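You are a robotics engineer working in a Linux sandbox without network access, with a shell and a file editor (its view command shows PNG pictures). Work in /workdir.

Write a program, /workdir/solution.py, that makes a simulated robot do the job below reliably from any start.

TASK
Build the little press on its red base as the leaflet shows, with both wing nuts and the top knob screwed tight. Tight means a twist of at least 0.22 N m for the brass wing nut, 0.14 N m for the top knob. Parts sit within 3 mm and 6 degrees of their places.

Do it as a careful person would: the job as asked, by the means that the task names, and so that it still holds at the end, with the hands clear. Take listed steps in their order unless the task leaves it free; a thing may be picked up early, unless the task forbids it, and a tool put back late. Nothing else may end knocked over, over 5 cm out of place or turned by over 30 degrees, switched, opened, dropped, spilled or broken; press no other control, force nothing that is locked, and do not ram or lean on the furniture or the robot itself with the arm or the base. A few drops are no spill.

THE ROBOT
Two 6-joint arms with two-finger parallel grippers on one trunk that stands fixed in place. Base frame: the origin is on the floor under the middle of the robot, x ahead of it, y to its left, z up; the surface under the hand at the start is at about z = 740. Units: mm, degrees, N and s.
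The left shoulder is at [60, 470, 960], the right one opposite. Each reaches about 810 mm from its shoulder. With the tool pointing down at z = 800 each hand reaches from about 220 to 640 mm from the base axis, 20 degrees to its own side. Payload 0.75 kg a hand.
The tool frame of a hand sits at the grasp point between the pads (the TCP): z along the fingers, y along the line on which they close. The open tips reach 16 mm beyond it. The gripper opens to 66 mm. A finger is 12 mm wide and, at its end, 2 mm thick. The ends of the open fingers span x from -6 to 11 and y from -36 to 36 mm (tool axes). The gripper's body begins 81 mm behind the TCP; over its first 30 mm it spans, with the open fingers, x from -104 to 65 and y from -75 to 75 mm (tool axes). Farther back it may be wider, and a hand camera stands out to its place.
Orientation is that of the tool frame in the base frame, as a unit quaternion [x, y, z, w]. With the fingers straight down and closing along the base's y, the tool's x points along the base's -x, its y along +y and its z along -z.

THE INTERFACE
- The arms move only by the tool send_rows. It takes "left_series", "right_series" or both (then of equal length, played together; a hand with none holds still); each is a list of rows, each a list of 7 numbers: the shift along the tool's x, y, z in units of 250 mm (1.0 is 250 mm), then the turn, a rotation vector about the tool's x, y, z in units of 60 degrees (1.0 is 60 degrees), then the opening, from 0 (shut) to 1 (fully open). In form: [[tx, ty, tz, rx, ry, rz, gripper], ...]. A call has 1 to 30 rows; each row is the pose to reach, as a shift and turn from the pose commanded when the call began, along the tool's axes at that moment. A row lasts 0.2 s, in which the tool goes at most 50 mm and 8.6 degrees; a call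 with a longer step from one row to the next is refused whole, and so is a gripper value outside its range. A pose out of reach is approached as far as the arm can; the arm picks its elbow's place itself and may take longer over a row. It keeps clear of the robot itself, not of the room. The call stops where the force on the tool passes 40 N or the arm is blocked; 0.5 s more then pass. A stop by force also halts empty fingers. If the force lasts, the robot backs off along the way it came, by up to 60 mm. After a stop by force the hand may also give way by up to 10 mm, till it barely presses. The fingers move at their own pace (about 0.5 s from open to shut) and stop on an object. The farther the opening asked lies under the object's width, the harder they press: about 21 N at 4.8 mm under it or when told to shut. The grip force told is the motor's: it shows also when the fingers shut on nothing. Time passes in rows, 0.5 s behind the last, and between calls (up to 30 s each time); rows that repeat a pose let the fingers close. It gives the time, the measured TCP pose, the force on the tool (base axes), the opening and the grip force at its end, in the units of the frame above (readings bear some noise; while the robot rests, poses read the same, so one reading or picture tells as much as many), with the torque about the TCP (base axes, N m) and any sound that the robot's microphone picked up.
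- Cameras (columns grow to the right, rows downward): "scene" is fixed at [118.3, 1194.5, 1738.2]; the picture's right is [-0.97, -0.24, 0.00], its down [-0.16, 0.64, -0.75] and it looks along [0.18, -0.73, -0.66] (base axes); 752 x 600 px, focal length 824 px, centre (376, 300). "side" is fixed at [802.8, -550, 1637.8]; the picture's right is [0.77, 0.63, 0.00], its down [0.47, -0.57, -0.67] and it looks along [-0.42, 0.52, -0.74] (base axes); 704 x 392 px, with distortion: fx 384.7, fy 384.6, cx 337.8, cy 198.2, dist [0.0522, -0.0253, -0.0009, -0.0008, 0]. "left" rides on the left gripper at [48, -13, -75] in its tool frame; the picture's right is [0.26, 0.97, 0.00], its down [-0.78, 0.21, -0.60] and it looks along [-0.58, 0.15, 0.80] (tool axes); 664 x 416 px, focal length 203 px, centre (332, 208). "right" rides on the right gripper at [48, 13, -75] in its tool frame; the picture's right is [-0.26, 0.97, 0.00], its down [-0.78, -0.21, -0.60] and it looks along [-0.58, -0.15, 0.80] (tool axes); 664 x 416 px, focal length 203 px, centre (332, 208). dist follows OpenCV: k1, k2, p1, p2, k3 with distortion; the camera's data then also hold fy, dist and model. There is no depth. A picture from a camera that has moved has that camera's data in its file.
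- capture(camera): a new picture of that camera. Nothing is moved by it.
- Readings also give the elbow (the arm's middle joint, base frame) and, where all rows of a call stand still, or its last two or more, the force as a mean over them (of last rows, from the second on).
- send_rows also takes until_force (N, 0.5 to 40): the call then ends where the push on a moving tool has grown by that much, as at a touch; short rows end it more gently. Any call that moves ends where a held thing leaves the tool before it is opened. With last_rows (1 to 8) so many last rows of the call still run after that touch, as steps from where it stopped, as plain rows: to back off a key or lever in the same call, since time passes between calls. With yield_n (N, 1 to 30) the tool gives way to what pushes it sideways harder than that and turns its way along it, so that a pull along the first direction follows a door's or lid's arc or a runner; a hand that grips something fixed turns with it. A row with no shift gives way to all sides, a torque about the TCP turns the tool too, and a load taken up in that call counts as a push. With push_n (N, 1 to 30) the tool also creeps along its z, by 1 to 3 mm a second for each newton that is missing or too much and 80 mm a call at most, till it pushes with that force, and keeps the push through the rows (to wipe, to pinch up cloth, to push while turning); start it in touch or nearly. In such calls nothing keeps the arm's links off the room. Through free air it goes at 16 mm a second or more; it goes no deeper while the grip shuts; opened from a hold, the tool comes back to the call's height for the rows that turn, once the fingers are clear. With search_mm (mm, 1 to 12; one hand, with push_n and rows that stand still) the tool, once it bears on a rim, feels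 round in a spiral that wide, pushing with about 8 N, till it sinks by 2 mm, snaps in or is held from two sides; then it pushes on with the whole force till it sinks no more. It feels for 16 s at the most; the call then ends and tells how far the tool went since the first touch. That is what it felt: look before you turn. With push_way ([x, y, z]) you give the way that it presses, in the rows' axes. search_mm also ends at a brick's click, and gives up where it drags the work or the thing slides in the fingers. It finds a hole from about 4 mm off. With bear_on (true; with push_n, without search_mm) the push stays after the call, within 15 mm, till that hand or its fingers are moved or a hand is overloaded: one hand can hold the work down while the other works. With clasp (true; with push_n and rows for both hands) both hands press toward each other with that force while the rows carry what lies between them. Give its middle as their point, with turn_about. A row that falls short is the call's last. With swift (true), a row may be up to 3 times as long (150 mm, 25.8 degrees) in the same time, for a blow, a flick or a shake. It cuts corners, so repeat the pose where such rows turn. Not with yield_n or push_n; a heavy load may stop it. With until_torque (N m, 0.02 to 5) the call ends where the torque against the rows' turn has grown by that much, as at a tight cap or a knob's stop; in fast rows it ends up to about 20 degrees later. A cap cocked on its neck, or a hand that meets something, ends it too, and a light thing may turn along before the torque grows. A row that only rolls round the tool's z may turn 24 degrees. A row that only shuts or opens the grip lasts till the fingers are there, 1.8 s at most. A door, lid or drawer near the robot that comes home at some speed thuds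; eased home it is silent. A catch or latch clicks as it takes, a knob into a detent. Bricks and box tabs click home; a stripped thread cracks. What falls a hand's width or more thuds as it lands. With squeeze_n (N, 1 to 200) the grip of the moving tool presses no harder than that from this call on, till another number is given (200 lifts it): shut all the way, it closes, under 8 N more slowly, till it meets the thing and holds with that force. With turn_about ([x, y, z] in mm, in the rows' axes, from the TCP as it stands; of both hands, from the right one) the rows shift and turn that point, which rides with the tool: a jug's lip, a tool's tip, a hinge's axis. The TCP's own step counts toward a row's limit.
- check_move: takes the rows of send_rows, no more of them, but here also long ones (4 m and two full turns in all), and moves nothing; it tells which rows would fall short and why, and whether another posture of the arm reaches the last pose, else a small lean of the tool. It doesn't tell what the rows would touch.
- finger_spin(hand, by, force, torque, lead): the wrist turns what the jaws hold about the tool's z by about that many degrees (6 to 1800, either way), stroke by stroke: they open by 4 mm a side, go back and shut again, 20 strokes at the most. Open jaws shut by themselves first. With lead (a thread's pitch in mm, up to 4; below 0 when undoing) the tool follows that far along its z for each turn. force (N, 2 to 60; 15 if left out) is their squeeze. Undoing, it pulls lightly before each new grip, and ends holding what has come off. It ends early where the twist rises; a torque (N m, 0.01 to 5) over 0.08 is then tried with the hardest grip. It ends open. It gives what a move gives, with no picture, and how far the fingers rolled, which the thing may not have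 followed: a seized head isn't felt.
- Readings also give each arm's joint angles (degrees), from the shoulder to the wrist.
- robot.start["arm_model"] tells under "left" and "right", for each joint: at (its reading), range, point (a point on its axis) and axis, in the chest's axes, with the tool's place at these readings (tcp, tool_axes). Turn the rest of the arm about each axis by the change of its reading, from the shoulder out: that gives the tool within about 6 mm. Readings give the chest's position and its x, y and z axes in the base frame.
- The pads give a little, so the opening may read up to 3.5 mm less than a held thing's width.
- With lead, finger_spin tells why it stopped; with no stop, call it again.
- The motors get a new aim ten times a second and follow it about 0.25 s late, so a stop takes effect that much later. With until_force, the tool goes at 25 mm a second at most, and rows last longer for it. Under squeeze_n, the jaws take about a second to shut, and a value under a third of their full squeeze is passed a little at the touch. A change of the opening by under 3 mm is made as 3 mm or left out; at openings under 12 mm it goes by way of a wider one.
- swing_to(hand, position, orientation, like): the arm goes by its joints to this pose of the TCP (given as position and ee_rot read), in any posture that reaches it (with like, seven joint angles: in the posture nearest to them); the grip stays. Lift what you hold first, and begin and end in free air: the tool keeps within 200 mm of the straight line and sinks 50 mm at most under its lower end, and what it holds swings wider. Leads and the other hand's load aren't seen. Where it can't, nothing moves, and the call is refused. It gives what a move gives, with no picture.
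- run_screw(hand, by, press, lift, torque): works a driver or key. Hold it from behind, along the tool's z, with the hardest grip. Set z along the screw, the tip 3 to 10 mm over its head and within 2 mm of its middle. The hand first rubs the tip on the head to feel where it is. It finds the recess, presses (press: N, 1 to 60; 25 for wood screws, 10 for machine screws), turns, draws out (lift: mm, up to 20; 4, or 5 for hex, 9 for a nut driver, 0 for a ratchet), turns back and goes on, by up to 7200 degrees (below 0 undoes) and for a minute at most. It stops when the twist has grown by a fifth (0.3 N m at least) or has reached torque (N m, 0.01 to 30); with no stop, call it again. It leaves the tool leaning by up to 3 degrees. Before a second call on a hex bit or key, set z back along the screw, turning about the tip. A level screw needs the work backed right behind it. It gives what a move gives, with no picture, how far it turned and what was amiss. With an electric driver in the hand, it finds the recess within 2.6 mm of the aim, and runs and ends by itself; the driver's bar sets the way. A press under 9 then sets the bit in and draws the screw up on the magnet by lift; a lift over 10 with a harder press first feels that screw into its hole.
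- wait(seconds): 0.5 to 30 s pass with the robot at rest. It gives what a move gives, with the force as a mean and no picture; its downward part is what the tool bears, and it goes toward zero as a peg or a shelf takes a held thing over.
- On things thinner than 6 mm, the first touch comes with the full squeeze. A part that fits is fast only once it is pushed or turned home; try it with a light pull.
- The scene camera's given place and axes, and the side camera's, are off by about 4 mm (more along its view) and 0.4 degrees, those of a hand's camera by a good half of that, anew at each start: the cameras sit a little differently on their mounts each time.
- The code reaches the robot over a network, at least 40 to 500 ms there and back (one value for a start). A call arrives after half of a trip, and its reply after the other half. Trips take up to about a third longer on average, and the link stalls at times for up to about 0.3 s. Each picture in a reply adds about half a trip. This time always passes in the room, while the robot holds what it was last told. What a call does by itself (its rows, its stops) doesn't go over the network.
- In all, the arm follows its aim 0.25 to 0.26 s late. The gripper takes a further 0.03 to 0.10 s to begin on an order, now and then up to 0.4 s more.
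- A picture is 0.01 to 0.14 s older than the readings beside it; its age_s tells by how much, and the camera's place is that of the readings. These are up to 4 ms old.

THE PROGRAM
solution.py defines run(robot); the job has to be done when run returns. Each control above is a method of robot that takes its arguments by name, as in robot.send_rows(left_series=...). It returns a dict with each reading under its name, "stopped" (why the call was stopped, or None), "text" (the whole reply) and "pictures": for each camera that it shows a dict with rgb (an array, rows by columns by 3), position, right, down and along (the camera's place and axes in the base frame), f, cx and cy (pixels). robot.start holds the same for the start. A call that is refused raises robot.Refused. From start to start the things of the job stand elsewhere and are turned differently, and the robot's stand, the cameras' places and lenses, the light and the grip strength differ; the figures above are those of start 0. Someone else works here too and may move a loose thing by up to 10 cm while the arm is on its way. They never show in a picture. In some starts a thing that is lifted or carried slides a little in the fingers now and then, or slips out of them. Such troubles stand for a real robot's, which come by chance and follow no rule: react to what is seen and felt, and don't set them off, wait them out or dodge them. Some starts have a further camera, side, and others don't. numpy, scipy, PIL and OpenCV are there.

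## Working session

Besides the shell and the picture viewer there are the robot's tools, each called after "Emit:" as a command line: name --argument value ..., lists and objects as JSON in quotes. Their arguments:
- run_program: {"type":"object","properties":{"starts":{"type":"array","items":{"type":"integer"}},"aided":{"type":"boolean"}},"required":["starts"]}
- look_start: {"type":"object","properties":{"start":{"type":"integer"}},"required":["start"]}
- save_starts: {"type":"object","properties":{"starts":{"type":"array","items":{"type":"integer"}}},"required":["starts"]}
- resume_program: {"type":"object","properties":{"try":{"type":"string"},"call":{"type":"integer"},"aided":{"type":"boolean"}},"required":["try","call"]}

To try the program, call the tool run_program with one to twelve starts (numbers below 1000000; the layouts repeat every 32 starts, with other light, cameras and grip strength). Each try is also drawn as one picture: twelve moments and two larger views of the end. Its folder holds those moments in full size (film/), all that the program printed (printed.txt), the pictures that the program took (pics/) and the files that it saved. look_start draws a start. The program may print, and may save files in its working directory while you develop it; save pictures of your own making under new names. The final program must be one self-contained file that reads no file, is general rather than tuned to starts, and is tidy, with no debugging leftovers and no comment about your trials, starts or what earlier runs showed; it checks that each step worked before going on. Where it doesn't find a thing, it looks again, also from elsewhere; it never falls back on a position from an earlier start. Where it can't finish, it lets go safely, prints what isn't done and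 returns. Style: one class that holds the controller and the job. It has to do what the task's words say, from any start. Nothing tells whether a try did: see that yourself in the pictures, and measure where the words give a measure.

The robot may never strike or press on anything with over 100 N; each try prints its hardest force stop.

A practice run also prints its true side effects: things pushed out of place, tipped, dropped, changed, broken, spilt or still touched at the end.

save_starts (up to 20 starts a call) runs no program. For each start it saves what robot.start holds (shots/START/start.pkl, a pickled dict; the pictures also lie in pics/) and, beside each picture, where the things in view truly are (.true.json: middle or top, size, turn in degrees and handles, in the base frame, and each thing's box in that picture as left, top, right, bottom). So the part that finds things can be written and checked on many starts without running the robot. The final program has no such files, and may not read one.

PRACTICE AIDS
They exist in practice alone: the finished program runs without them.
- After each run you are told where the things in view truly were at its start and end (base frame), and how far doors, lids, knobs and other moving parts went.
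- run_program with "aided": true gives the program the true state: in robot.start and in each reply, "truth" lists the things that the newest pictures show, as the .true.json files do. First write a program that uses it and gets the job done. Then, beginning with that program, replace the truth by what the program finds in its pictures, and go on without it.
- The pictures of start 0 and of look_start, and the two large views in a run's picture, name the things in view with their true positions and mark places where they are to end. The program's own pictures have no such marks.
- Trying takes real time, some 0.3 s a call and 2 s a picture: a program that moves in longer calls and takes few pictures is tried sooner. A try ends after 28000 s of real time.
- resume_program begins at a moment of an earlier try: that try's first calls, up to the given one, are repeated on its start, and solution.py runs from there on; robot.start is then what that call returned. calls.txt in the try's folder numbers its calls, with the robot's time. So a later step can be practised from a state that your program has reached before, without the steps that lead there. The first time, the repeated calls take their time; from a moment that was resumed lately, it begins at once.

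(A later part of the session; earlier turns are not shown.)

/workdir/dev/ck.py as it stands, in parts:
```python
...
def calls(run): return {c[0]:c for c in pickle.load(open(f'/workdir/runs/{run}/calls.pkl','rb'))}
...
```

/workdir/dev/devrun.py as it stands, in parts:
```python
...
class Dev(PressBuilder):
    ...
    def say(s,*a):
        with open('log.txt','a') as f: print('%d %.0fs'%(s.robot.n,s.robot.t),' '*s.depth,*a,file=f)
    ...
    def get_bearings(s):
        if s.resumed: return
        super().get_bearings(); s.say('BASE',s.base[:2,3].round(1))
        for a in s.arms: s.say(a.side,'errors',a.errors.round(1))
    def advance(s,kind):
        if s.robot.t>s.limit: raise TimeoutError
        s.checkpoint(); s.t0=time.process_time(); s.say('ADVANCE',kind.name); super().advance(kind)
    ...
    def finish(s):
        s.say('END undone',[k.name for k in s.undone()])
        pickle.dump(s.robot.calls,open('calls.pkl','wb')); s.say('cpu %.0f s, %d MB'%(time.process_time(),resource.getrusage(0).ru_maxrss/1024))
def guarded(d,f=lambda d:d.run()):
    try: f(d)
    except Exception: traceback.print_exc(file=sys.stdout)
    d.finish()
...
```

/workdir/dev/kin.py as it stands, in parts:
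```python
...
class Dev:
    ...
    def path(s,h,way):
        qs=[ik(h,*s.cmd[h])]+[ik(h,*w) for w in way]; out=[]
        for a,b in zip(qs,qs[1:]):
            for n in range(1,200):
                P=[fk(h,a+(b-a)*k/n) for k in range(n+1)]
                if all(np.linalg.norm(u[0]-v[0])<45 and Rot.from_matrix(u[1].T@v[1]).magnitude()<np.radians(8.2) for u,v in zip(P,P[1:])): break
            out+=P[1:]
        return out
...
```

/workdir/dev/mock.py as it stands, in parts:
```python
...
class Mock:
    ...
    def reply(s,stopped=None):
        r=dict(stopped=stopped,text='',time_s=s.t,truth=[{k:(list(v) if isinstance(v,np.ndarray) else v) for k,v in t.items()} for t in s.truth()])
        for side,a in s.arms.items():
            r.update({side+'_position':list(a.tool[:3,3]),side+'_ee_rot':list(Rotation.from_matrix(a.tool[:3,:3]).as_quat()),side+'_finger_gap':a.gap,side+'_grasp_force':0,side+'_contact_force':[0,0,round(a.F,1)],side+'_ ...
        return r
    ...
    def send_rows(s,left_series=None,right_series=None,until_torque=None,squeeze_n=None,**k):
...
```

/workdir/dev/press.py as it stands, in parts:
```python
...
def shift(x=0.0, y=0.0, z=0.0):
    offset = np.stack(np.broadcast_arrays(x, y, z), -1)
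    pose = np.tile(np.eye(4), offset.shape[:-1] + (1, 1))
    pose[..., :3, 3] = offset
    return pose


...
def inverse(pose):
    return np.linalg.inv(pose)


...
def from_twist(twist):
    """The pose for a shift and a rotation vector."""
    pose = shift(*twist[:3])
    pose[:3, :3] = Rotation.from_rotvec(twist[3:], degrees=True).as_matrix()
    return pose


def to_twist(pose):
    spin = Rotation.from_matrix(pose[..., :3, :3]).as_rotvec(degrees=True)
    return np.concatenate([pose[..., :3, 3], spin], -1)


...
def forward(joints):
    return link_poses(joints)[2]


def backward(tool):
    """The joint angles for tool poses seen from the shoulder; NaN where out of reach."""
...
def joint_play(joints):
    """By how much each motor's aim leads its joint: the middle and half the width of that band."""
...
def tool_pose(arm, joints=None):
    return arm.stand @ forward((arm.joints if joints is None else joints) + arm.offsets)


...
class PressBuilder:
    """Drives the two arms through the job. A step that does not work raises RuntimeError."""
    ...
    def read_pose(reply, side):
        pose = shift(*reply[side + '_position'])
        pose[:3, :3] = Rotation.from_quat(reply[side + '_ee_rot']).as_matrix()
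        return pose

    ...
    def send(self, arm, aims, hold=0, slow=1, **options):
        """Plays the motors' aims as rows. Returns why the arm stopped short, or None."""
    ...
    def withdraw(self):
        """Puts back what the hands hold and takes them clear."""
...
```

```bash
cd /workdir/dev; sed -n 130,182p src/65_hands.py; cat t64.py t65.py t61.py t17.py ck.py lg.sh
```

```text
        self.nudge(arm, np.vstack([ways, np.zeros(3)]), np.r_[twist * np.sin(1.5 * angles), 0], point)

    # -------------------------------------------------------------- looking

    def look(self, arm):
        picture = self.robot.capture(camera=arm.side)['pictures'][arm.side]
        arm.joints = backward(inverse(arm.shoulder) @ given_pose(picture) @ inverse(arm.given_mount))
        view = make_view(picture, tool_pose(arm) @ arm.mount)
        hide_fingers(view, arm.mount, arm.gap)
        return view

    def fixed_view(self, camera):
        picture = self.robot.capture(camera=camera)['pictures'][camera]
        return make_view(picture, given_pose(picture))

    def fixed_views(self):
        """Pictures of the cameras in the room, each set right by the base once that is known."""
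        views = [self.fixed_view(camera) for camera in self.cameras]
        return views if self.base is None else self.set_right(views)

    def set_right(self, views):
        sound = []
        for view in views:
            fit = fit_base(view, self.base, spread(10, 10, 4, .3, .3, .3), 25, self.bodies()[2:])
            if fit.quality > 0.25 and fit.weight > 80:
                view.pose = self.base @ inverse(fit.pose) @ view.pose
                sound.append(view)
        return sound

    def survey(self, round_number):
        """Pictures of the whole table, from other places in each round."""
        views = []
        for arm in self.arms:
            self.set_opening(arm, FULL_GAP)
            for joints in SURVEY + ELSEWHERE[round_number % len(ELSEWHERE)]:
                with suppress(RuntimeError):
                    self.travel(arm, tool_pose(arm, joints * arm.mirror))
                    views.append(self.look(arm))
            self.park(arm)
        return views + self.fixed_views()

    def take_stock(self):
        """Finds the loose parts: those that are still where they were, and the others anew."""
        for round_number in range(len(ELSEWHERE)):
            views = self.survey(round_number)
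            if round_number == 0:
                self.leaflet = next(pose for pose in (find_leaflet(views, self.base), self.leaflet) if pose is not None)
                self.parts = [part for part in self.parts if part.seat is not None or self.is_there(part, views)]
            for name in 2 * ('wheel', 'hoop', 'beam', 'stave', 'nut', 'knob', 'plate'):
                while self.missing(KINDS[name]) and self.find_another(KINDS[name], views):
                    pass
            if not any(map(self.missing, KINDS.values())):
                return
from ck import *
import os
import sys
def probe(run,n,name,xy,h):
    d=load_ck(run,n); part=min(d.loose(KINDS[name]),key=lambda p:np.linalg.norm(p.pose[:2,3]-xy)); c=apply(part.pose,part.kind.middle); L=height_map(d.bodies(part))
    print(run,n,name,c.round(),'yaw',round(yaw_of(part.pose)),'best',d.start_costs(part,L).min().round(1),'leaflet',d.leaflet[:2,3].round(),round(yaw_of(d.leaflet)))
    for arm in d.arms:
        t=c-arm.stand[:3,3]; b=np.degrees(np.arctan2(t[1],t[0])); 
        if np.hypot(*t[:2])>770: continue
        print(' ',arm.side,'dist %.0f bearing %.0f'%(np.hypot(*t[:2]),b),'offs',arm.offsets.round(1))
        for half in (0,180):
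          out=[]
          for lean in (30,35,40,45,50,55,60):
            T=shift(c[0],c[1],740+h)@turn(Z,b)@turn(Y,-lean)@turn(Z,half)@DOWN@shift(*-PAD); q=joints_for(arm,T)
            if not np.isnan(q).any(): out.append('%d: s%.0f e%.0f p%.0f r%.0f c%d'%(lean,q[1],q[2],q[4],q[5],arm_clearance(arm,q[None],finger_points(40),L)[0]))
          print('    ',' | '.join(out))
if __name__=='__main__':
    N=lambda r:sorted(int(f[:-4]) for f in os.listdir(f'/workdir/runs/{r}/ck'))
    import os
    probe('025_start35',N('025_start35')[-1],'plate',(746,210),18)
    for n in (51,251): probe('025_start44',n,'nut',(610,50),7)
    for n in (49,236): probe('025_start48',n,'nut',(635,-25),7)
from ck import *
def brute(d,c,B,rolls,gap,h):
    L=height_map(B); best=[]
    G=np.array([(y,l,r) for y in range(0,360,6) for l in range(25,61,3) for r in rolls])
    T=shift(c[0],c[1],740+h)@turn(Z,G[:,0])@turn(Y,-G[:,1])@turn(Z,G[:,2])@DOWN@shift(*-PAD)
    for arm in d.arms:
        q=joints_for(arm,T); ok=np.flatnonzero(room_in_joints(q)>-5)
        if not len(ok): continue
        cl=np.concatenate([arm_clearance(arm,q[ok[i:i+300]],finger_points(gap),L) for i in range(0,len(ok),300)])
        i=ok[(cl+0.1*room_in_joints(q[ok])).argmax()]; best.append('%s c%d n%d %s s%.0f e%.0f'%(arm.side[0],cl.max(),(cl>=0).sum(),G[i],q[i,1],q[i,2]))
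    return ' | '.join(best)
for run,ns,xy in (('025_start44',(51,251,368),(610,50)),('025_start48',(49,236,554),(635,-25))):
    for n in ns:
        d=load_ck(run,n); part=min(d.loose(KINDS['nut']),key=lambda p:np.linalg.norm(p.pose[:2,3]-xy)); c=apply(part.pose,part.kind.middle)
        for label,B in (('all',d.bodies(part)),)+((('base only',d.bodies()[:2]),) if n==ns[0] else ()):
            print(run,n,label); print('   pinch',brute(d,c,B,(0,180),50,7)); print('   tilted',brute(d,c,B,(0,-20,20,160,180,200),50,12)); print('   poke',brute(d,c,B,range(0,360,30),0,9))
from ck import *
import sys
run=sys.argv[1]; C=calls(run); side=sys.argv[4]
sh=shift(60,470*(1 if side=='left' else -1),960)
for n in range(int(sys.argv[2]),int(sys.argv[3])):
    _,name,kw,r=C[n]
    if name=='capture' or side+'_series' not in kw: continue
    T=PressBuilder.read_pose(r,side); q=backward(inverse(sh)@T); F=np.array(r[side+'_contact_force']); M=np.array(r[side+'_ft_torque'])
    up,fo,to=sh@np.array(link_poses(q)); wr=(fo@FOREARM)[:3,3]; pa=(fo@turn(Z,q[3]))[:3,Y]
    tau=[(M+np.cross((T[:3,3]-p)/1000,F))@a for p,a in ((sh[:3,3],np.array([0,0,1])),(sh[:3,3],up[:3,Y]),(fo[:3,3],up[:3,Y]),(wr,fo[:3,Z]),(wr,pa))]
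    print(n,len(kw[side+'_series']),q.round(1),'F',F.round(),'|%d|'%np.linalg.norm(F),'tau',np.round(tau,1),(r['stopped'] or '')[:18], T[:3,3].round())
print(C[321][3]['stopped'])
import os
os.environ['OMP_NUM_THREADS']='1'; os.environ['OPENBLAS_NUM_THREADS']='1'
from dbg import *
import sys
cv2.setNumThreads(1)
B=pickle.load(open('/workdir/dev/bases.pkl','rb')); L=pickle.load(open('/workdir/dev/leaflets.pkl','rb'))
def world(i):
    d=PressBuilder.__new__(PressBuilder)
    def arm(side,s):
        sh=shift(60,470*s,960); m=np.array([s,1,1,s,1,s]); return SimpleNamespace(side=side,shoulder=sh,stand=sh,offsets=np.zeros(6),held=None,gap=66.,opening=1.,mirror=m,joints=PARKED*m)
    d.arms=[arm('left',1),arm('right',-1)]; d.base=shift(*B[i][:2,3],TABLE_Z); d.leaflet=L[i] if i!=14 else d.base@shift(260)
    d.parts=[SimpleNamespace(kind=KINDS[NAMES[t['name']]],pose=true_pose(t),seat=None,done=False) for t in truth(i) if NAMES.get(t['name']) in KINDS]
    for p in d.parts: p.pose=spot_of(p.kind,p.pose)@nearest_rest(p.kind,p.pose)
    d.shunned={name:np.zeros((2,len(k.grasps))) for name,k in KINDS.items()}; d.fine=[]
    return d
def play(d,stop=None):
    out=[]
    for _ in range(30):
        if not d.undone(): break
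        kind=d.undone()[0]
        if kind.name==stop: break
        if not d.loose(kind): out.append(kind.name+' unseen'); d.parts+=[SimpleNamespace(kind=kind,pose=d.base@kind.seats[k],seat=k,done=True) for k in d.open_seats(kind)]; continue
        try: p=d.plan_ahead(kind) or d.plan_fitting(kind)
        except RuntimeError as e: out.append('%s FAIL %s'%(kind.name,[q.pose[:2,3].round() for q in d.loose(kind)])); break
        lean=lambda T:round(180-tilt_of(T@p.grasp)); n=p.part.kind.name
        out.append('%s%s%s %s %.1f(%d,%d)'%(n,'' if p.seat is not None else '~','*' if p.width>50 or (n in('beam','nut') and p.width<16) else '',p.arm.side[0],p.cost,lean(p.part.pose),lean(p.target)))
        p.part.pose=p.rest
        if p.seat is not None:
            p.part.pose=shift(z=-kind.drop)@p.rest; p.part.seat=p.seat; p.part.done=True
            if kind.pitch:
                try: r=d.driver_pose(p.part,p.part.pose[:3,3]+(0,0,15),56 if n=='nut' else 40); out[-1]+='D%s%d'%(r[1].side[0],r[0])
                except RuntimeError: out[-1]+='DFAIL'
    return out
if __name__=='__main__':
    for i in map(int,sys.argv[1:]):
        d=world(i); t0=time.time(); out=play(d); print(i,d.base[:2,3],'%.0fs'%(time.time()-t0),'; '.join(out),flush=True)
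from dbg import *
import pickle
def load_ck(run,n):
    st=pickle.load(open(f'/workdir/runs/{run}/ck/{n}.pkl','rb')); d=PressBuilder.__new__(PressBuilder); d.__dict__.update(st)
    for p in d.parts: p.kind=KINDS[p.kind]
    d.shunned={name:np.zeros((2,len(k.grasps))) for name,k in KINDS.items()}
    return d
def calls(run): return {c[0]:c for c in pickle.load(open(f'/workdir/runs/{run}/calls.pkl','rb'))}
def flight(run,ckn,n,side):
    """true-ish joints along the rows of call n"""
    d=load_ck(run,ckn); C=calls(run); arm=d.arms[side=='right']
    prev=max(k for k in C if k<n and C[k][1]!='capture')
    T0=PressBuilder.read_pose(C[prev][3],side)
    rows=np.array(C[n][2][side+'_series'])[:,:6]*np.repeat([250,60],3)
    return d,arm,np.array([backward(inverse(arm.shoulder)@T0@from_twist(r)) for r in rows])
#!/bin/bash
# lg.sh run from to [regex]
f=/workdir/runs/$1/log.txt; [ -f $f ] || f=/workdir/runs/$1/printed.txt
awk -v a=$2 -v b=$3 '{n=$1+0; if (n>0) c=n; if (c>=a && c<=b) print}' $f | grep -v "stops so far" | grep -E "${4:-.}" | sed 's/  */ /g' | cut -c1-${W:-210}
```

```bash
cd /workdir/dev; python t61.py 025_start48 455 490 right 2>&1 | cut -c1-190; W=170 ./lg.sh 025_start48 400 470 'pick_up|gap|STOP|!!|settle|in hand' | head -40
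```

```text
455 5 [ 12.6  53.8  58.9  31.9  16.9 -35.6] F [-16.  -2.   5.] |17| tau [ 1.7 -1.9  1.5 -0.   1.2]  [ 748. -285.  854.]
457 6 [ 13.   59.8  48.5  25.   20.6 -28.2] F [-21.  -3.   4.] |21| tau [ 1.5 -0.7  2.5  0.1  1.8]  [ 766. -276.  845.]
458 1 [ 13.   60.3  48.2  25.7  20.7 -28.6] F [-14.  -2.   6.] |15| tau [ 1.6 -2.4  0.7  0.1  1.3]  [ 766. -275.  841.]
459 1 [ 13.1  60.6  48.2  25.6  20.6 -28.4] F [-18.  -3.   5.] |19| tau [ 1.7 -1.5  1.8 -0.1  1.9]  [ 766. -275.  839.]
460 3 [ 13.   60.6  48.2  25.9  20.5 -28.8] F [-19.  -2.   4.] |19| tau [ 1.9 -0.5  2.3  0.1  1.8]  [ 766. -276.  839.]
461 6 [ 13.   60.5  47.9  25.   21.7 -27.6] F [25.  5. -5.] |26| tau [-1.3  1.  -3.  -0.  -2.3]  [ 765. -275.  839.]
463 30 [ 12.9  60.2  46.7  22.6  26.1 -25.1] F [3. 0. 1.] |3| tau [-0.3 -0.9 -0.9  0.1 -0.3] stopped in row 6 ( [ 759. -275.  839.]
464 30 [ 12.9  60.2  45.1  19.8  30.2 -22.2] F [-8. -2. -0.] |8| tau [0.2 1.2 1.9 0.  1. ] stopped in row 8 ( [ 755. -275.  841.]
465 30 [ 13.   60.2  43.3  17.7  33.7 -19.4] F [0. 1. 1.] |1| tau [ 0.6 -0.5 -0.4  0.2 -0.2] stopped in row 10  [ 753. -276.  846.]
466 6 [ 12.9  60.1  42.6  16.5  36.4 -18.1] F [5. 1. 0.] |5| tau [ 0.1 -0.6 -1.  -0.  -0.5] stopped in row 6 ( [ 749. -277.  845.]
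467 21 [ 13.   60.1  42.3  16.6  36.4 -17.9] F [11.  2. -1.] |10| tau [-0.8 -0.  -1.4  0.  -1.2] stopped in row 8 ( [ 750. -276.  848.]
468 30 [ 12.9  60.   39.4  15.7  39.4 -17.4] F [-25.  -6.  -2.] |25| tau [ 0.7  3.5  5.5 -0.1  3.8] stopped in row 14  [ 752. -276.  863.]
469 30 [ 11.8  59.9  39.   17.9  43.  -21.7] F [ 8.  2. -1.] |8| tau [-0.1 -0.1 -1.1  0.1 -1. ] stopped in row 5 ( [ 747. -284.  861.]
470 30 [ 10.   59.8  37.6  20.5  48.9 -26.8] F [-25.  -4.  -2.] |25| tau [ 1.3  3.7  5.8 -0.2  4.5] stopped in row 8 ( [ 739. -297.  863.]
471 30 [  9.3  60.   36.3  22.1  51.1 -29. ] F [-4. -1. -1.] |4| tau [0.4 1.2 1.4 0.  1. ] stopped in row 10  [ 739. -300.  868.]
472 30 [  9.4  60.   35.5  21.2  53.7 -27.7] F [11.  2. -1.] |10| tau [-0.5 -0.2 -1.5 -0.1 -1.6] stopped in row 6 ( [ 733. -300.  869.]
473 30 [  9.4  59.9  33.4  20.3  56.6 -26.3] F [4. 0. 0.] |4| tau [-0.6 -0.5 -0.7  0.  -0.5] stopped in row 7 ( [ 731. -300.  878.]
474 30 [  9.4  59.7  33.1  19.9  57.9 -25.6] F [-18.  -3.  -1.] |18| tau [1.2 2.1 3.6 0.  3.3] stopped in row 10  [ 729. -301.  880.]
475 30 [  8.6  59.9  31.5  20.7  60.2 -26.2] F [-12.  -2.  -2.] |12| tau [ 0.6  2.4  3.1 -0.   2.5] stopped in row 7 ( [ 728. -307.  887.]
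476 30 [  7.9  59.7  30.4  21.6  62.5 -26.8] F [-27.  -5.  -4.] |28| tau [ 0.9  4.3  5.9 -0.3  4.9] stopped in row 11  [ 726. -312.  893.]
477 30 [  7.7  60.   29.   21.8  63.9 -26.6] F [-26.  -4.  -5.] |27| tau [ 1.3  4.9  6.  -0.3  4.9] stopped in row 12  [ 726. -313.  898.]
478 30 [  8.7  60.3  28.4  16.4  66.2 -17.9] F [-22.  -4.  -3.] |22| tau [ 1.1  3.6  5.  -0.3  4.5] stopped in row 5 ( [ 720. -317.  890.]
479 30 [ 9.5 60.2 26.2 11.  69.4 -9.3] F [-26.  -4.  -5.] |26| tau [ 1.3  4.5  5.6 -0.1  4.8] stopped in row 11  [ 716. -324.  897.]
480 30 [ 9.8 61.8 25.1  8.4 71.3 -5.5] F [-8. -0. -3.] |8| tau [1.  3.1 2.9 0.1 2. ] stopped in row 11  [ 712. -329.  882.]
481 1 [ 9.8 61.7 25.6  8.6 70.5 -5.9] F [13.  3. -1.] |13| tau [ 0.2 -0.1 -1.6 -0.  -2.2]  [ 713. -329.  880.]
482 1 [ 9.7 61.5 26.4  8.7 70.1 -5.9] F [-14.  -2.  -4.] |14| tau [ 0.6  3.7  3.8 -0.2  2.7]  [ 713. -329.  878.]
483 1 [ 9.8 61.8 27.4  8.7 69.6 -5.9] F [-12.  -1.  -6.] |13| tau [ 0.8  4.6  4.1 -0.2  2.5]  [ 711. -329.  869.]
484 1 [ 9.6 61.7 26.   9.1 70.1 -6.1] F [-6. -1. -8.] |10| tau [ 0.2  5.7  3.8 -0.3  1.4]  [ 713. -329.  878.]
485 2 [ 9.6 61.1 26.9  9.3 69.  -6.3] F [30.  5. -1.] |30| tau [-0.9 -1.3 -4.4 -0.2 -5.1]  [ 715. -328.  882.]
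486 11 [ 8.  44.9 39.8 10.3 70.6 -7.7] F [28.  4.  2.] |28| tau [-1.  -1.2 -5.4 -0.1 -5.6]  [ 685. -348.  979.]
487 2 [ 7.1 39.  42.1 10.8 73.  -8. ] F [25.  4.  4.] |26| tau [-0.7 -1.3 -5.3 -0.  -5.2]  [ 669. -358. 1025.]
488 18 [-29.6 -28.7 114.    0.9  93.9  -1.4] F [ 6. -4.  3.] |7| tau [-0.1 -0.2 -2.4  0.1 -1.6]  [ 244. -571. 1077.]
None
419 726s > pick_up beam right cost 25.8 seat None lean 52 52 w15 [777.5 -265.1 740.3 y-7 t0] -> [472.3 -255.4 740.0 y-90 t0] cpu 1
428 749s settle S(-0.2 -1.0 7.9) (0.3 -0.0 3.9|4) (0.8 0.3 3.5|5) (-0.4 1.4 0.4|3) (-0.3 -0.1 -1.0|5) [-0. -0.4 -0. ] elbow 51
429 750s gap 0 -> 25.3 force 27.1
430 751s gap 39 -> 39.3 force 0.1
430 751s !! pick_up the grip missed
452 799s > pick_up beam right cost 28.3 seat None lean 52 52 w15 [775.6 -264.8 739.4 y-7 t0] -> [602.3 -445.4 740.0 y-90 t0] cpu 1
459 819s settle S(-0.1 -0.5 7.3) (-0.4 0.4 3.2|6) (-0.7 0.6 0.6|5) [-0. -0.3 0. ] elbow 48
460 821s gap 0 -> 17.2 force 27.2
462 823s in hand [ 1.2 -0.1 1.1 0.6 -0.5 -0.4]
462 823s < pick_up True
463 825s STOPPED stopped in row 6 (right hand): the force on the tool passed its limit at 40 N (the readings are from after the
464 827s STOPPED stopped in row 8 (right hand): the force on the tool passed its limit at 40 N (the readings are from after the
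465 830s STOPPED stopped in row 10 (right hand): the force on the tool passed its limit at 40 N (the readings are from after th
465 830s !! relay the arm was stopped on its way
466 832s STOPPED stopped in row 6 (right hand): the force on the tool passed its limit at 40 N (the readings are from after the
467 834s STOPPED stopped in row 8 (right hand): the force on the tool passed its limit at 40 N (the readings are from after the
468 838s STOPPED stopped in row 14 (right hand): the force on the tool passed its limit at 40 N (the readings are from after th
469 839s STOPPED stopped in row 5 (right hand): the force on the tool passed its limit at 40 N (the readings are from after the
470 842s STOPPED stopped in row 8 (right hand): the force on the tool passed its limit at 40 N (the readings are from after the
```

```bash
cd /workdir/dev; cat > t66.py <<'E'
from ck import *
import sys
run=sys.argv[1]; C=calls(run); side=sys.argv[4]
sh=shift(60,470*(1 if side=='left' else -1),960)
aim=None
first=int(sys.argv[2])
# track the commanded pose from the last stop before
for n in sorted(C):
    _,name,kw,r=C[n]
    if name=='capture' or side+'_series' not in kw: continue
    T=inverse(sh)@PressBuilder.read_pose(r,side); q=backward(T)
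    if aim is None: aim=forward(q+joint_play(q)[0]); continue
    rows=np.array(kw[side+'_series'])[:,:6]*np.repeat([250,60],3)
    A=np.array([aim@from_twist(x) for x in rows]); Q=backward(A)
    if first<=n<int(sys.argv[3]):
        k=len(rows)
        if r['stopped']: k=int(r['stopped'].split('row ')[1].split()[0])
        print(n,'from',backward(aim)[[1,2,4]].round(1),' '.join('%.1f/%.1f/%.1f'%tuple(x[[1,2,4]]) for x in Q[:k+1][-12:]),'=>',q[[1,2,4]].round(1),np.round(r[side+'_contact_force']),'STOP' if r['stopped'] else '')
    aim=T if r['stopped'] else A[-1]
E
python t66.py 025_start48 459 470 right; python - <<'E'
import sys; sys.path.insert(0,'/workdir/dev')
from ck import *
print(calls('025_start48')[463][3]['stopped'])
E
```

```text
459 from [60.8 45.7 21.2] 61.0/45.7/20.9 => [60.6 48.2 20.6] [-18.  -3.   5.] 
460 from [61.  45.7 20.9] 61.0/45.7/20.9 61.0/45.7/20.9 61.0/45.7/20.9 => [60.6 48.2 20.5] [-19.  -2.   4.] 
461 from [61.  45.7 20.9] 61.0/44.8/22.0 59.0/44.6/23.2 56.9/44.4/24.4 58.1/44.4/23.9 59.4/44.4/23.4 59.3/46.5/22.5 => [60.5 47.9 21.7] [25.  5. -5.] 
463 from [59.3 46.5 22.5] 59.4/44.9/23.2 58.6/44.9/23.9 57.2/44.8/25.2 55.0/44.7/27.2 52.7/44.5/29.3 50.5/44.4/31.3 48.3/44.3/33.4 => [60.2 46.7 26.1] [3. 0. 1.] STOP
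464 from [60.2 46.7 26.1] 60.0/45.8/26.5 59.8/45.0/26.8 59.4/45.0/27.1 58.6/44.9/27.6 57.5/44.9/28.5 56.3/44.8/29.3 55.2/44.8/30.1 54.0/44.8/30.9 52.9/44.7/31.7 => [60.2 45.1 30.2] [-8. -2. -0.] STOP
465 from [60.2 45.1 30.2] 60.0/44.2/30.5 59.8/43.4/30.9 59.5/43.4/31.0 59.0/43.3/31.4 58.2/43.3/31.9 57.4/43.3/32.4 56.6/43.3/32.9 55.8/43.2/33.4 55.0/43.2/33.9 54.2/43.2/34.4 53.4/43.1/34.9 => [60.2 43.3 33.7] [0. 1. 1.] STOP
466 from [60.2 43.3 33.7] 59.7/43.1/34.0 58.8/42.6/34.7 57.4/41.9/35.6 56.5/41.4/36.2 56.0/41.1/36.6 54.7/39.3/39.6 => [60.1 42.6 36.4] [5. 1. 0.] STOP
467 from [60.1 42.6 36.4] 59.8/41.7/36.7 59.6/40.9/37.1 59.3/40.9/37.1 58.6/40.8/37.2 57.6/40.7/37.4 56.5/40.6/37.5 55.8/40.5/37.6 55.5/40.5/37.6 55.8/40.5/37.5 => [60.1 42.3 36.4] [11.  2. -1.] STOP
468 from [60.1 42.3 36.4] 59.7/40.8/37.1 59.6/40.6/37.1 59.4/40.6/37.2 58.9/40.5/37.3 58.3/40.5/37.4 57.6/40.4/37.5 56.9/40.3/37.7 56.2/40.3/37.8 55.7/40.2/37.9 55.5/40.2/37.9 55.7/40.2/37.8 56.1/40.2/37.6 => [60.  39.4 39.4] [-25.  -6.  -2.] STOP
469 from [60.  39.4 39.4] 59.6/37.7/40.1 58.9/37.6/41.2 57.5/37.5/43.4 55.4/37.4/46.6 54.0/37.3/48.8 53.3/37.3/49.8 => [59.9 39.  43. ] [ 8.  2. -1.] STOP
stopped in row 6 (right hand): the force on the tool passed its limit at 40 N (the readings are from after the stop); the commanded pose is now the measured one
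```

```bash
cd /workdir; cat > solution.py <<'E'
import sys
sys.path.insert(0,'/workdir/dev')
from devrun import *
class Exp(Dev):
    def plan_ahead(s,kind): return None
    def relay(s,plan): s.test(plan)
    def fit_in(s,plan): s.test(plan)
    def test(s,plan):
        arm=plan.arm
        def step(aim,label):
            r=s.send(arm,[aim],hold=1); s.say('EXP',label,aim[[1,2,4]].round(1),arm.joints[[1,2,4]].round(1),np.round(arm.reply[arm.side+'_contact_force']),np.round(arm.reply[arm.side+'_ft_torque'],2),'z%.0f'%tool_pose(arm)[2,3],'STOP' if r else ''); return r
        for elbow_lead in (-2.4,-3.4,-1.2):
            q=arm.joints.copy(); aim=q+joint_play(q)[0]; aim[2]=q[2]+elbow_lead
            step(aim,'start')
            for k in range(12):
                aim=aim-(0,0.5,0,0,0,0)
                if step(aim,'s') or arm.joints[1]<q[1]-1.5: break
        q=arm.joints.copy(); aim=q+joint_play(q)[0]; step(aim,'relax')
        for k in range(6):
            aim=aim+(0,0,0.5,0,0,0)
            if step(aim,'e') or arm.joints[2]>q[2]+1: break
        raise TimeoutError
def run(robot):
    guarded(Exp(robot,limit=600,skip=('plate','stave','hoop')))
E
```

```text
(no output)
```

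Emit:
run_program --starts '[48,46]' --aided true

```text
start 48: the program ran to its end; ended at 214 s after 78 calls; force stops 3, the hardest at 40 N; side effects: press head is still touched; press head does not stay where it was left; picture: runs/026_start48/film.png
truly, at the start (base frame, mm): drain plate middle [629.0, 181.0, 753.0], turned -86.0 degrees; stave panel middle [479.0, 501.0, 780.0], turned -98.0 degrees; stave panel middle [366.0, 400.0, 780.0], turned -34.0 degrees; stave panel middle [346.0, 161.0, 780.0], turned -103.0 degrees; stave panel middle [652.0, 496.0, 780.0], turned 121.0 degrees; stave panel middle [701.0, 322.0, 780.0], turned 29.0 degrees; press hoop middle [436.0, -187.0, 748.0], turned 87.0 degrees; press beam middle [774.0, -270.0, 797.0], turned -7.0 degrees; hand wheel middle [584.0, -208.0, 746.0], turned 63.0 degrees; brass wing nut middle [396.0, -460.0, 749.0], turned 3.0 degrees; brass wing nut middle [620.0, -32.0, 749.0], turned -75.0 degrees; top knob middle [530.0, -342.0, 751.0], turned 32.0 degrees; scrap tray middle [520.0, 1000.0, 754.0], turned -90.0 degrees
truly, at the end (base frame, mm): drain plate middle [629.0, 181.0, 753.0], turned -86.0 degrees; stave panel middle [479.0, 501.0, 780.0], turned -98.0 degrees; stave panel middle [366.0, 400.0, 780.0], turned -34.0 degrees; stave panel middle [346.0, 161.0, 780.0], turned -103.0 degrees; stave panel middle [652.0, 496.0, 780.0], turned 121.0 degrees; stave panel middle [701.0, 322.0, 780.0], turned 29.0 degrees; press hoop middle [436.0, -187.0, 748.0], turned 87.0 degrees; press beam middle [792.0, -264.0, 849.0], turned -7.0 degrees; hand wheel middle [584.0, -208.0, 746.0], turned 63.0 degrees; brass wing nut middle [396.0, -460.0,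 749.0], turned 3.0 degrees; brass wing nut middle [620.0, -32.0, 749.0], turned -75.0 degrees; top knob middle [530.0, -342.0, 751.0], turned 32.0 degrees; leaflet middle [838.0, 51.0, 873.0], turned -94.0 degrees
Traceback (most recent call last):
  File "/workdir/dev/devrun.py", line 140, in guarded
    try: f(d)
         ~^^^
  File "/workdir/dev/devrun.py", line 139, in <lambda>
    def guarded(d,f=lambda d:d.run()):
                             ~~~~~^^
  File "/workdir/dev/press.py", line 1919, in run
    self.build()
    ~~~~~~~~~~^^
  File "/workdir/dev/press.py", line 1910, in build
    self.advance(kind)
    ~~~~~~~~~~~~^^^^^^
  File "/workdir/dev/devrun.py", line 133, in advance
    s.checkpoint(); s.t0=time.process_time(); s.say('ADVANCE',kind.name); super().advance(kind)
                                                                          ~~~~~~~~~~~~~~~^^^^^^
  File "/workdir/dev/press.py", line 1881, in advance
    (self.relay if plan.seat is None else self.fit_in)(plan)
    ~~~~~~~~~~~~~~~~~~~~~~~~~~~~~~~~~~~~~~~~~~~~~~~~~~^^^^^^
  File "solution.py", line 6, in relay
    def relay(s,plan): s.test(plan)
                       ~~~~~~^^^^^^
  File "solution.py", line 22, in test
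    raise TimeoutError
TimeoutError

start 46: the program ran to its end; ended at 297 s after 111 calls; force stops 3, the hardest at 40 N; side effects: press head is still touched; picture: runs/026_start46/film.png
truly, at the start (base frame, mm): drain plate middle [688.0, 270.0, 753.0], turned -48.0 degrees; stave panel middle [473.0, 270.0, 780.0], turned -78.0 degrees; stave panel middle [370.0, 359.0, 780.0], turned -11.0 degrees; stave panel middle [468.0, 203.0, 780.0], turned -75.0 degrees; stave panel middle [425.0, 475.0, 780.0], turned -160.0 degrees; stave panel middle [636.0, 129.0, 780.0], turned -29.0 degrees; press hoop middle [390.0, -281.0, 748.0], turned 163.0 degrees; press beam middle [628.0, -57.0, 797.0], turned -158.0 degrees; hand wheel middle [581.0, -320.0, 746.0], turned 65.0 degrees; brass wing nut middle [443.0, 122.0, 749.0], turned -90.0 degrees; brass wing nut middle [380.0, 7.0, 749.0], turned -88.0 degrees; top knob middle [401.0, -79.0, 751.0], turned 55.0 degrees
truly, at the end (base frame, mm): drain plate middle [688.0, 270.0, 753.0], turned -48.0 degrees; stave panel middle [473.0, 270.0, 780.0], turned -78.0 degrees; stave panel middle [370.0, 359.0, 780.0], turned -11.0 degrees; stave panel middle [468.0, 203.0, 780.0], turned -75.0 degrees; stave panel middle [425.0, 475.0, 780.0], turned -160.0 degrees; stave panel middle [636.0, 129.0, 780.0], turned -29.0 degrees; press hoop middle [390.0, -281.0, 748.0], turned 163.0 degrees; press beam middle [639.0, -50.0, 830.0], turned -158.0 degrees; hand wheel middle [581.0, -320.0, 746.0], turned 65.0 degrees; brass wing nut middle [443.0, 122.0, 749.0], turned -90.0 degrees; brass wing nut middle [380.0, 7.0, 749.0], turned -88.0 degrees; top knob middle [401.0, -79.0,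 751.0], turned 55.0 degrees; leaflet middle [898.0, 24.0, 873.0], turned -85.0 degrees
beam: the grip missed
Traceback (most recent call last):
  File "/workdir/dev/devrun.py", line 140, in guarded
    try: f(d)
         ~^^^
  File "/workdir/dev/devrun.py", line 139, in <lambda>
    def guarded(d,f=lambda d:d.run()):
                             ~~~~~^^
  File "/workdir/dev/press.py", line 1919, in run
    self.build()
    ~~~~~~~~~~^^
  File "/workdir/dev/press.py", line 1910, in build
    self.advance(kind)
    ~~~~~~~~~~~~^^^^^^
  File "/workdir/dev/devrun.py", line 133, in advance
    s.checkpoint(); s.t0=time.process_time(); s.say('ADVANCE',kind.name); super().advance(kind)
                                                                          ~~~~~~~~~~~~~~~^^^^^^
  File "/workdir/dev/press.py", line 1881, in advance
    (self.relay if plan.seat is None else self.fit_in)(plan)
    ~~~~~~~~~~~~~~~~~~~~~~~~~~~~~~~~~~~~~~~~~~~~~~~~~~^^^^^^
  File "solution.py", line 6, in relay
    def relay(s,plan): s.test(plan)
                       ~~~~~~^^^^^^
  File "solution.py", line 22, in test
    raise TimeoutError
TimeoutError
```

```bash
cd /workdir/dev; for s in 48 46; do W=190 ./lg.sh 026_start$s 0 200 'pick_up|EXP|gap|!!|settle'; echo; done
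```

```text
49 145s > pick_up beam right cost 25.8 seat None lean 52 52 w15 [775.8 -265.7 739.7 y-8 t0] -> [522.3 -445.4 740.0 y60 t0] cpu 0
56 188s settle S(0.8 0.6 8.7) (0.8 1.0 6.2|5) (0.2 0.2 1.4|4) [ 0.3 -0.4 0.1] elbow 46
57 189s gap 0 -> 17.2 force 26.6
59 191s < pick_up True
60 193s EXP start [59. 45. 21.5] [60.6 46.2 22.3] [-5. 0. -5.] [-0.1 0.27 0.07] z843 
61 194s EXP s [58.5 45. 21.5] [60.6 45.3 22.8] [-5. -1. -6.] [0.04 0.15 0.01] z849 
62 195s EXP s [58. 45. 21.5] [60.5 45.3 22.3] [12. 3. -8.] [-0.1 0.23 0.08] z851 
63 196s EXP s [57.5 45. 21.5] [60.5 44.9 22.8] [ 0. 0. -11.] [ 0.13 -0.21 -0.09] z853 
64 197s EXP s [57. 45. 21.5] [60.4 44.9 22.7] [ 21. 5. -13.] [-0.09 0.01 0.05] z855 
65 198s EXP s [56.5 45. 21.5] [60.4 45.1 22.4] [ 7. 2. -1.] [-0.13 0.26 0.14] z854 STOP
66 200s EXP start [58.9 41.7 22.2] [60.3 41.6 22.9] [-1. 1. -7.] [-0.12 0.01 0.02] z880 
67 201s EXP s [58.4 41.7 22.2] [60.3 41.5 23.2] [ 8. 1. -9.] [ 0.08 -0.19 -0.11] z881 
68 202s EXP s [57.9 41.7 22.2] [60.2 41.8 22.4] [ 22. 3. -12.] [ 0.05 0.02 -0.04] z883 
69 203s EXP s [57.4 41.7 22.2] [60.2 42.1 22.2] [ 7. 1. -1.] [-0.11 0.07 0.08] z881 STOP
70 205s EXP start [58.7 40.9 22. ] [60.2 41.6 22.3] [ 8. 1. -8.] [0.04 0.28 0.08] z884 
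71 206s EXP s [58.2 40.9 22. ] [60.2 40.9 22.9] [ 1. 1. -10.] [ 0.14 -0.24 -0.13] z889 
72 207s EXP s [57.7 40.9 22. ] [60.1 40.5 22.8] [ 18. 4. -11.] [-0.16 0.25 0.08] z893 
73 208s EXP s [57.2 40.9 22. ] [60. 40.5 22.7] [ 21. 4. -13.] [-0.15 0.2 0.08] z894 
74 209s EXP s [56.7 40.9 22. ] [60. 40.8 22.3] [ 4. 1. -0.] [-0.12 -0.13 0.04] z894 STOP
75 210s EXP relax [58.6 40.2 22.1] [60. 40.9 22.2] [ 6. 1. -9.] [0. 0.21 0.04] z893 
76 212s EXP e [58.6 40.7 22.1] [60. 40.8 22.4] [ 7. 2. -8.] [ 0.09 -0.22 -0.11] z894 
77 213s EXP e [58.6 41.2 22.1] [60. 41.4 22.2] [ 7. 0. -8.] [ 0.09 -0.21 -0.09] z890 
78 214s EXP e [58.6 41.7 22.1] [59.9 41.9 22.2] [10. 2. -7.] [-0.12 -0.27 -0.08] z887 

48 151s > pick_up beam right cost 22.9 seat None lean 42 42 w15 [628.3 -58.9 739.4 y22 t0] -> [651.8 -501.1 740.0 y-60 t0] cpu 0
55 195s settle S(-0.3 -0.2 5.9) (0.2 0.3 2.6|6) (-0.5 0.1 0.1|5) [ 0.4 -0.1 -0.3] elbow 49
56 196s gap 0 -> 25.3 force 27.6
57 198s gap 39 -> 39.0 force 0.0
57 198s !! pick_up the grip missed
79 246s > pick_up beam right cost 21.9 seat None lean 41 42 w15 [630.4 -58.3 739.5 y23 t1] -> [651.8 -501.1 740.0 y-60 t0] cpu 0
89 269s settle S(0.1 -0.3 5.4) (-1.0 -1.0 -1.2|4) (-1.4 -0.8 -1.7|4) (-1.2 0.5 -3.7|4) S(-1.5 -0.3 1.2) (-1.1 -0.1 1.3|2) [ 0.5 -0.5 -0. ] elbow 49
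90 271s gap 0 -> 17.3 force 26.8
92 273s < pick_up True
93 275s EXP start [55.4 46.6 38. ] [56.8 48.1 38.1] [-8. -4. -8.] [ 0.13 -0.29 -0.14] z845 
94 276s EXP s [54.9 46.6 38. ] [56.8 47.7 38.1] [22. 12. -8.] [-0.26 0.22 0.18] z848 
95 277s EXP s [54.4 46.6 38. ] [56.8 47.5 38.4] [ 16. 11. -12.] [-0.06 -0.2 -0.02] z849 
96 278s EXP s [53.9 46.6 38. ] [56.7 47.6 38.2] [ 19. 11. -14.] [ 0.23 -0.15 -0.11] z849 
97 279s EXP s [53.4 46.6 38. ] [56.7 47.8 37.8] [7. 4. 0.] [0.04 0.16 0.04] z849 STOP
98 281s EXP start [55.2 44.4 37.7] [56.7 45.8 37.8] [ 1. -0. -10.] [-0.05 0.33 0.1 ] z864 
99 282s EXP s [54.7 44.4 37.7] [56.6 45.6 37.8] [ 9. 7. -12.] [-0.05 -0.15 -0.03] z866 
100 283s EXP s [54.2 44.4 37.7] [56.5 45.6 37.7] [ 17. 12. -13.] [-0.24 0.09 0.1 ] z868 
101 284s EXP s [53.7 44.4 37.7] [56.5 45. 38.1] [ 23. 13. -15.] [-0.08 0.39 0.11] z871 
102 286s EXP s [53.2 44.4 37.7] [56.4 45. 37.9] [ 8. 4. -0.] [ 0.05 0.15 -0.02] z873 STOP
103 287s EXP start [55. 43.8 37.7] [56.4 44.2 37.8] [17. 10. -8.] [-0.08 0.37 0.15] z879 
104 288s EXP s [54.5 43.8 37.7] [56.4 44.2 37.6] [ 18. 11. -10.] [ 0. -0.17 -0.06] z880 
105 289s EXP s [54. 43.8 37.7] [56.4 44.1 37.9] [ 18. 9. -12.] [ 0.13 0.07 -0.04] z880 
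106 291s EXP s [53.5 43.8 37.7] [56.2 44.2 37.8] [ 3. 2. -2.] [ 0.22 -0.15 -0.1 ] z881 STOP
107 292s EXP relax [54.8 43.6 37.6] [56.3 43.5 38.5] [-10. -7. -7.] [ 0.2 -0.27 -0.16] z884 
108 293s EXP e [54.8 44.1 37.6] [56.2 43.9 37.8] [23. 13. -4.] [-0.32 0.25 0.17] z883 
109 294s EXP e [54.8 44.6 37.6] [56.2 44.5 37.7] [ 3. 3. -7.] [ 0.08 -0.32 -0.1 ] z879 
110 295s EXP e [54.8 45.1 37.6] [56.1 45.1 37.6] [21. 12. -6.] [-0.17 -0.03 0.04] z876 
111 296s EXP e [54.8 45.6 37.6] [56.2 46. 37.4] [ 7. 5. -7.] [ 0.25 -0.21 -0.13] z869 
```

```bash
cd /workdir; cat > solution.py <<'E'
import sys
sys.path.insert(0,'/workdir/dev')
from devrun import *
class Exp(Dev):
    def plan_ahead(s,kind): return None
    def relay(s,plan): s.test(plan)
    def fit_in(s,plan): s.test(plan)
    def test(s,plan):
        arm=plan.arm; side=arm.side
        q0=arm.joints.copy(); q0[2]-=2; T0=forward(q0)
        def upright(sh,el):
            w=forward(np.r_[q0[0],sh,el,q0[3:]])@inverse(HAND); w[:3,:3]=T0[:3,:3]; return backward(w@HAND)
        def note(label):
            r=arm.reply; arm.joints=backward(inverse(arm.shoulder)@s.read_pose(r,side))
            s.say('EXP',label,arm.aim[[1,2,4]].round(1),arm.joints[[1,2,4]].round(1),np.round(r[side+'_contact_force']),'z%.0f'%tool_pose(arm)[2,3],(r['stopped'] or '')[:40])
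        def raw(aims,label,**o):
            tw=to_twist(inverse(forward(arm.aim))@forward(np.array(aims)))/np.repeat([250,60],3)
            try: arm.reply=s.robot.send_rows(**{side+'_series':[[*map(float,t),0.] for t in tw]},**o)
            except s.robot.Refused as e: s.say('EXP refused',label,e); return
            arm.aim=backward(inverse(arm.shoulder)@s.read_pose(arm.reply,side)) if arm.reply['stopped'] else aims[-1]; note(label)
        def home():
            for _ in range(3):
                if not s.send(arm,[upright(q0[1]-1.3,q0[2]-1)],hold=2,slow=2): break
            note('  home')
        S,E=q0[1]-1.3,q0[2]-1
        home()
        raw([upright(S-1.5*max(k-2,0),E-0.8*k) for k in range(1,11)],'A both ramps'); home()
        raw([upright(S-2.5*max(k-1,0),E-1.2*k) for k in range(1,7)],'B faster'); home()
        raw([upright(S-3.5*k,E-.5*k) for k in range(1,5)],'B2 fastest'); home()
        raw([upright(S-7*k,E) for k in range(1,3)],'E swift',swift=True); home()
        raw([upright(S-1.*k,E) for k in range(1,13)],'D yield',yield_n=30); home()
        raw([upright(S-1.5*k,E+1.*k) for k in range(1,13)],'D2 yield in',yield_n=30); home()
        T=arm.shoulder@forward(upright(35,75))
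        try:
            arm.reply=s.robot.swing_to(hand=side,position=T[:3,3].tolist(),orientation=Rotation.from_matrix(T[:3,:3]).as_quat().tolist()); note('C swing')
        except s.robot.Refused as e: s.say('EXP refused swing',e)
def run(robot):
    d=Exp(robot,limit=600,skip=('plate','stave','hoop')); d.get_bearings()
    for _ in range(3):
        try: d.advance(KINDS['beam'])
        except RuntimeError: d.withdraw()
        if any(a.held for a in d.arms): break
    d.finish()
E
```

```text
(no output)
```

Emit:
run_program --starts '[48,46]'

```text
start 48: the program ran to its end; ended at 306 s after 113 calls; force stops 21, the hardest at 40 N; side effects: press head is still touched; picture: runs/027_start48/film.png
truly, at the start (base frame, mm): drain plate middle [629.0, 181.0, 753.0], turned -86.0 degrees; stave panel middle [479.0, 501.0, 780.0], turned -98.0 degrees; stave panel middle [366.0, 400.0, 780.0], turned -34.0 degrees; stave panel middle [346.0, 161.0, 780.0], turned -103.0 degrees; stave panel middle [652.0, 496.0, 780.0], turned 121.0 degrees; stave panel middle [701.0, 322.0, 780.0], turned 29.0 degrees; press hoop middle [436.0, -187.0, 748.0], turned 87.0 degrees; press beam middle [774.0, -270.0, 797.0], turned -7.0 degrees; hand wheel middle [584.0, -208.0, 746.0], turned 63.0 degrees; brass wing nut middle [396.0, -460.0, 749.0], turned 3.0 degrees; brass wing nut middle [620.0, -32.0, 749.0], turned -75.0 degrees; top knob middle [530.0, -342.0, 751.0], turned 32.0 degrees; scrap tray middle [520.0, 1000.0, 754.0], turned -90.0 degrees
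truly, at the end (base frame, mm): drain plate middle [629.0, 181.0, 753.0], turned -86.0 degrees; stave panel middle [479.0, 501.0, 780.0], turned -98.0 degrees; stave panel middle [366.0, 400.0, 780.0], turned -34.0 degrees; stave panel middle [346.0, 161.0, 780.0], turned -103.0 degrees; stave panel middle [652.0, 496.0, 780.0], turned 121.0 degrees; stave panel middle [701.0, 322.0, 780.0], turned 29.0 degrees; press hoop middle [436.0, -187.0, 748.0], turned 87.0 degrees; press beam middle [691.0, -337.0, 814.0], turned 0.0 degrees; hand wheel middle [584.0, -208.0, 746.0], turned 63.0 degrees; brass wing nut middle [396.0, -460.0, 749.0], turned 3.0 degrees; brass wing nut middle [620.0, -32.0, 749.0], turned -75.0 degrees; top knob middle [530.0, -342.0, 751.0], turned 32.0 degrees; leaflet middle [838.0, 51.0, 873.0], turned -94.0 degrees

start 46: the program ran to its end; ended at 221 s after 71 calls; force stops 7, the hardest at 40 N; side effects: press head is still touched; picture: runs/027_start46/film.png
truly, at the start (base frame, mm): drain plate middle [688.0, 270.0, 753.0], turned -48.0 degrees; stave panel middle [473.0, 270.0, 780.0], turned -78.0 degrees; stave panel middle [370.0, 359.0, 780.0], turned -11.0 degrees; stave panel middle [468.0, 203.0, 780.0], turned -75.0 degrees; stave panel middle [425.0, 475.0, 780.0], turned -160.0 degrees; stave panel middle [636.0, 129.0, 780.0], turned -29.0 degrees; press hoop middle [390.0, -281.0, 748.0], turned 163.0 degrees; press beam middle [628.0, -57.0, 797.0], turned -158.0 degrees; hand wheel middle [581.0, -320.0, 746.0], turned 65.0 degrees; brass wing nut middle [443.0, 122.0, 749.0], turned -90.0 degrees; brass wing nut middle [380.0, 7.0, 749.0], turned -88.0 degrees; top knob middle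 [401.0, -79.0, 751.0], turned 55.0 degrees
truly, at the end (base frame, mm): drain plate middle [688.0, 270.0, 753.0], turned -48.0 degrees; stave panel middle [473.0, 270.0, 780.0], turned -78.0 degrees; stave panel middle [370.0, 359.0, 780.0], turned -11.0 degrees; stave panel middle [468.0, 203.0, 780.0], turned -75.0 degrees; stave panel middle [425.0, 475.0, 780.0], turned -160.0 degrees; stave panel middle [636.0, 129.0, 780.0], turned -29.0 degrees; press hoop middle [390.0, -281.0, 748.0], turned 163.0 degrees; press beam middle [623.0, -58.0, 802.0], turned -164.0 degrees; hand wheel middle [581.0, -320.0, 746.0], turned 65.0 degrees; brass wing nut middle [443.0, 122.0, 749.0], turned -90.0 degrees; brass wing nut middle [380.0, 7.0, 749.0], turned -88.0 degrees; top knob middle [401.0, -79.0, 751.0], turned 55.0 degrees; leaflet middle [898.0, 24.0, 873.0], turned -85.0 degrees
```

```bash
cd /workdir/dev; for s in 48 46; do W=190 ./lg.sh 027_start$s 0 200 'pick_up|EXP|gap|!!'; echo; done
```

```text
49 143s > pick_up beam right cost 26.2 seat None lean 52 52 w15 [775.3 -265.4 739.8 y-8 t0] -> [642.3 -365.4 740.0 y-60 t0] cpu 0
61 192s gap 0 -> 17.4 force 27.3
64 198s !! pick_up the arm was stopped on its way
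83 237s gap 39 -> 39.3 force 0.1
86 246s > pick_up beam right cost 24.9 seat None lean 39 63 w15 [694.5 -330.0 780.8 y-0 t24] -> [462.3 -395.4 740.0 y-60 t0] cpu 0
88 251s < pick_up False
88 251s > pick_up beam right cost 12.1 seat 0 lean 41 41 w32 [714.7 -328.4 739.7 y-0 t0] -> [512.3 54.6 814.0 y90 t0] cpu 0
97 271s gap 0 -> 31.6 force 27.1
99 272s < pick_up True
100 274s EXP home [46.7 68.8 24.6] [48.2 69.7 24.6] [-9. -3. -5.] z820 
101 277s EXP A both ramps [34.7 60.8 43.6] [37.1 62.3 43.3] [ 6. 1. -10.] z956 
102 281s EXP home [46.7 68.8 24.6] [47.1 69.2 24.8] [2. 1. 2.] z835 
103 282s EXP B faster [34.2 61.6 43.3] [36.6 62.7 43.5] [ 4. 1. -10.] z960 
104 286s EXP home [46.7 68.8 24.6] [47.3 68.9 25. ] [1. 0. 2.] z835 
105 288s EXP B2 fastest [46.6 68.9 31.4] [46.6 68.9 31.4] [-0. 0. -0.] z828 stopped in row 4 (right hand): the force
106 289s EXP home [46.7 68.8 24.6] [46.6 69. 25. ] [-8. -2. 1.] z842 
107 290s EXP E swift [46.1 69.7 30.5] [46.1 69.7 30.5] [-8. -4. -3.] z830 stopped in row 2 (right hand): the force
108 292s EXP home [46.7 68.8 24.6] [46.6 68.5 23.7] [-5. -2. 1.] z848 
109 295s EXP D yield [34.7 68.8 35.9] [36.1 69.1 34.4] [22. 6. -7.] z938 
110 298s EXP home [46.7 68.8 24.6] [46.4 68.9 24.1] [-16. -5. 1.] z846 
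111 301s EXP D2 yield in [28.7 80.8 30.2] [30. 80.9 28.9] [19. 6. -7.] z933 
112 305s EXP home [46.7 68.8 24.6] [46.4 68.7 24.3] [-16. -4. 2.] z847 
113 306s EXP C swing [46.7 68.8 24.6] [45.2 73.7 27.3] [-10. -3. -2.] z821 stopped (right hand): the force on the t

48 151s > pick_up beam right cost 22.9 seat None lean 41 42 w15 [628.4 -59.0 739.4 y22 t0] -> [651.8 -501.1 740.0 y-60 t0] cpu 0
55 196s gap 0 -> 17.3 force 26.9
57 197s < pick_up True
58 200s EXP home [55.5 46.7 39.3] [56.8 47.7 40.1] [-13. -7. -6.] z844 
59 202s EXP A both ramps [56.8 43.3 47.4] [56.8 43.3 47.4] [ 3. 2. -0.] z860 stopped in row 7 (right hand): the force
60 204s EXP home [55.5 46.7 39.3] [56.7 46.8 39.5] [22. 14. -6.] z854 
61 205s EXP B faster [56.7 45. 45.3] [56.7 45. 45.3] [ 7. 5. -0.] z854 stopped in row 4 (right hand): the force
62 207s EXP home [55.5 46.7 39.3] [56.6 46.8 39.3] [18. 10. -4.] z855 
63 208s EXP B2 fastest [56.6 47.1 41.2] [56.6 47.1 41.2] [0. 0. 0.] z849 stopped in row 3 (right hand): the force
64 210s EXP home [55.5 46.7 39.3] [56.6 47.2 39. ] [ 9. 6. -6.] z852 
65 211s EXP E swift [56.6 47.5 41.8] [56.6 47.5 41.8] [-2. -1. -2.] z844 stopped in row 2 (right hand): the force
66 213s EXP home [55.5 46.7 39.3] [56.6 47. 39.2] [-3. -2. -7.] z853 
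67 215s EXP D yield [56.4 47.3 41.2] [56.4 47.3 41.2] [ 9. 5. -1.] z849 stopped in row 5 (right hand): the force
68 216s EXP home [55.5 46.7 39.3] [56.5 47.3 39.5] [-3. -1. -6.] z852 
69 218s EXP D2 yield in [56.4 48.7 39.7] [56.4 48.7 39.7] [-2. -2. -2.] z843 stopped in row 3 (right hand): the force
70 220s EXP home [55.5 46.7 39.3] [56.4 45.8 40.1] [-14. -8. -5.] z863 
71 221s EXP C swing [55.5 46.7 39.3] [55. 51.9 38.1] [-22. -14. 1.] z840 stopped (right hand): the force on the t
```

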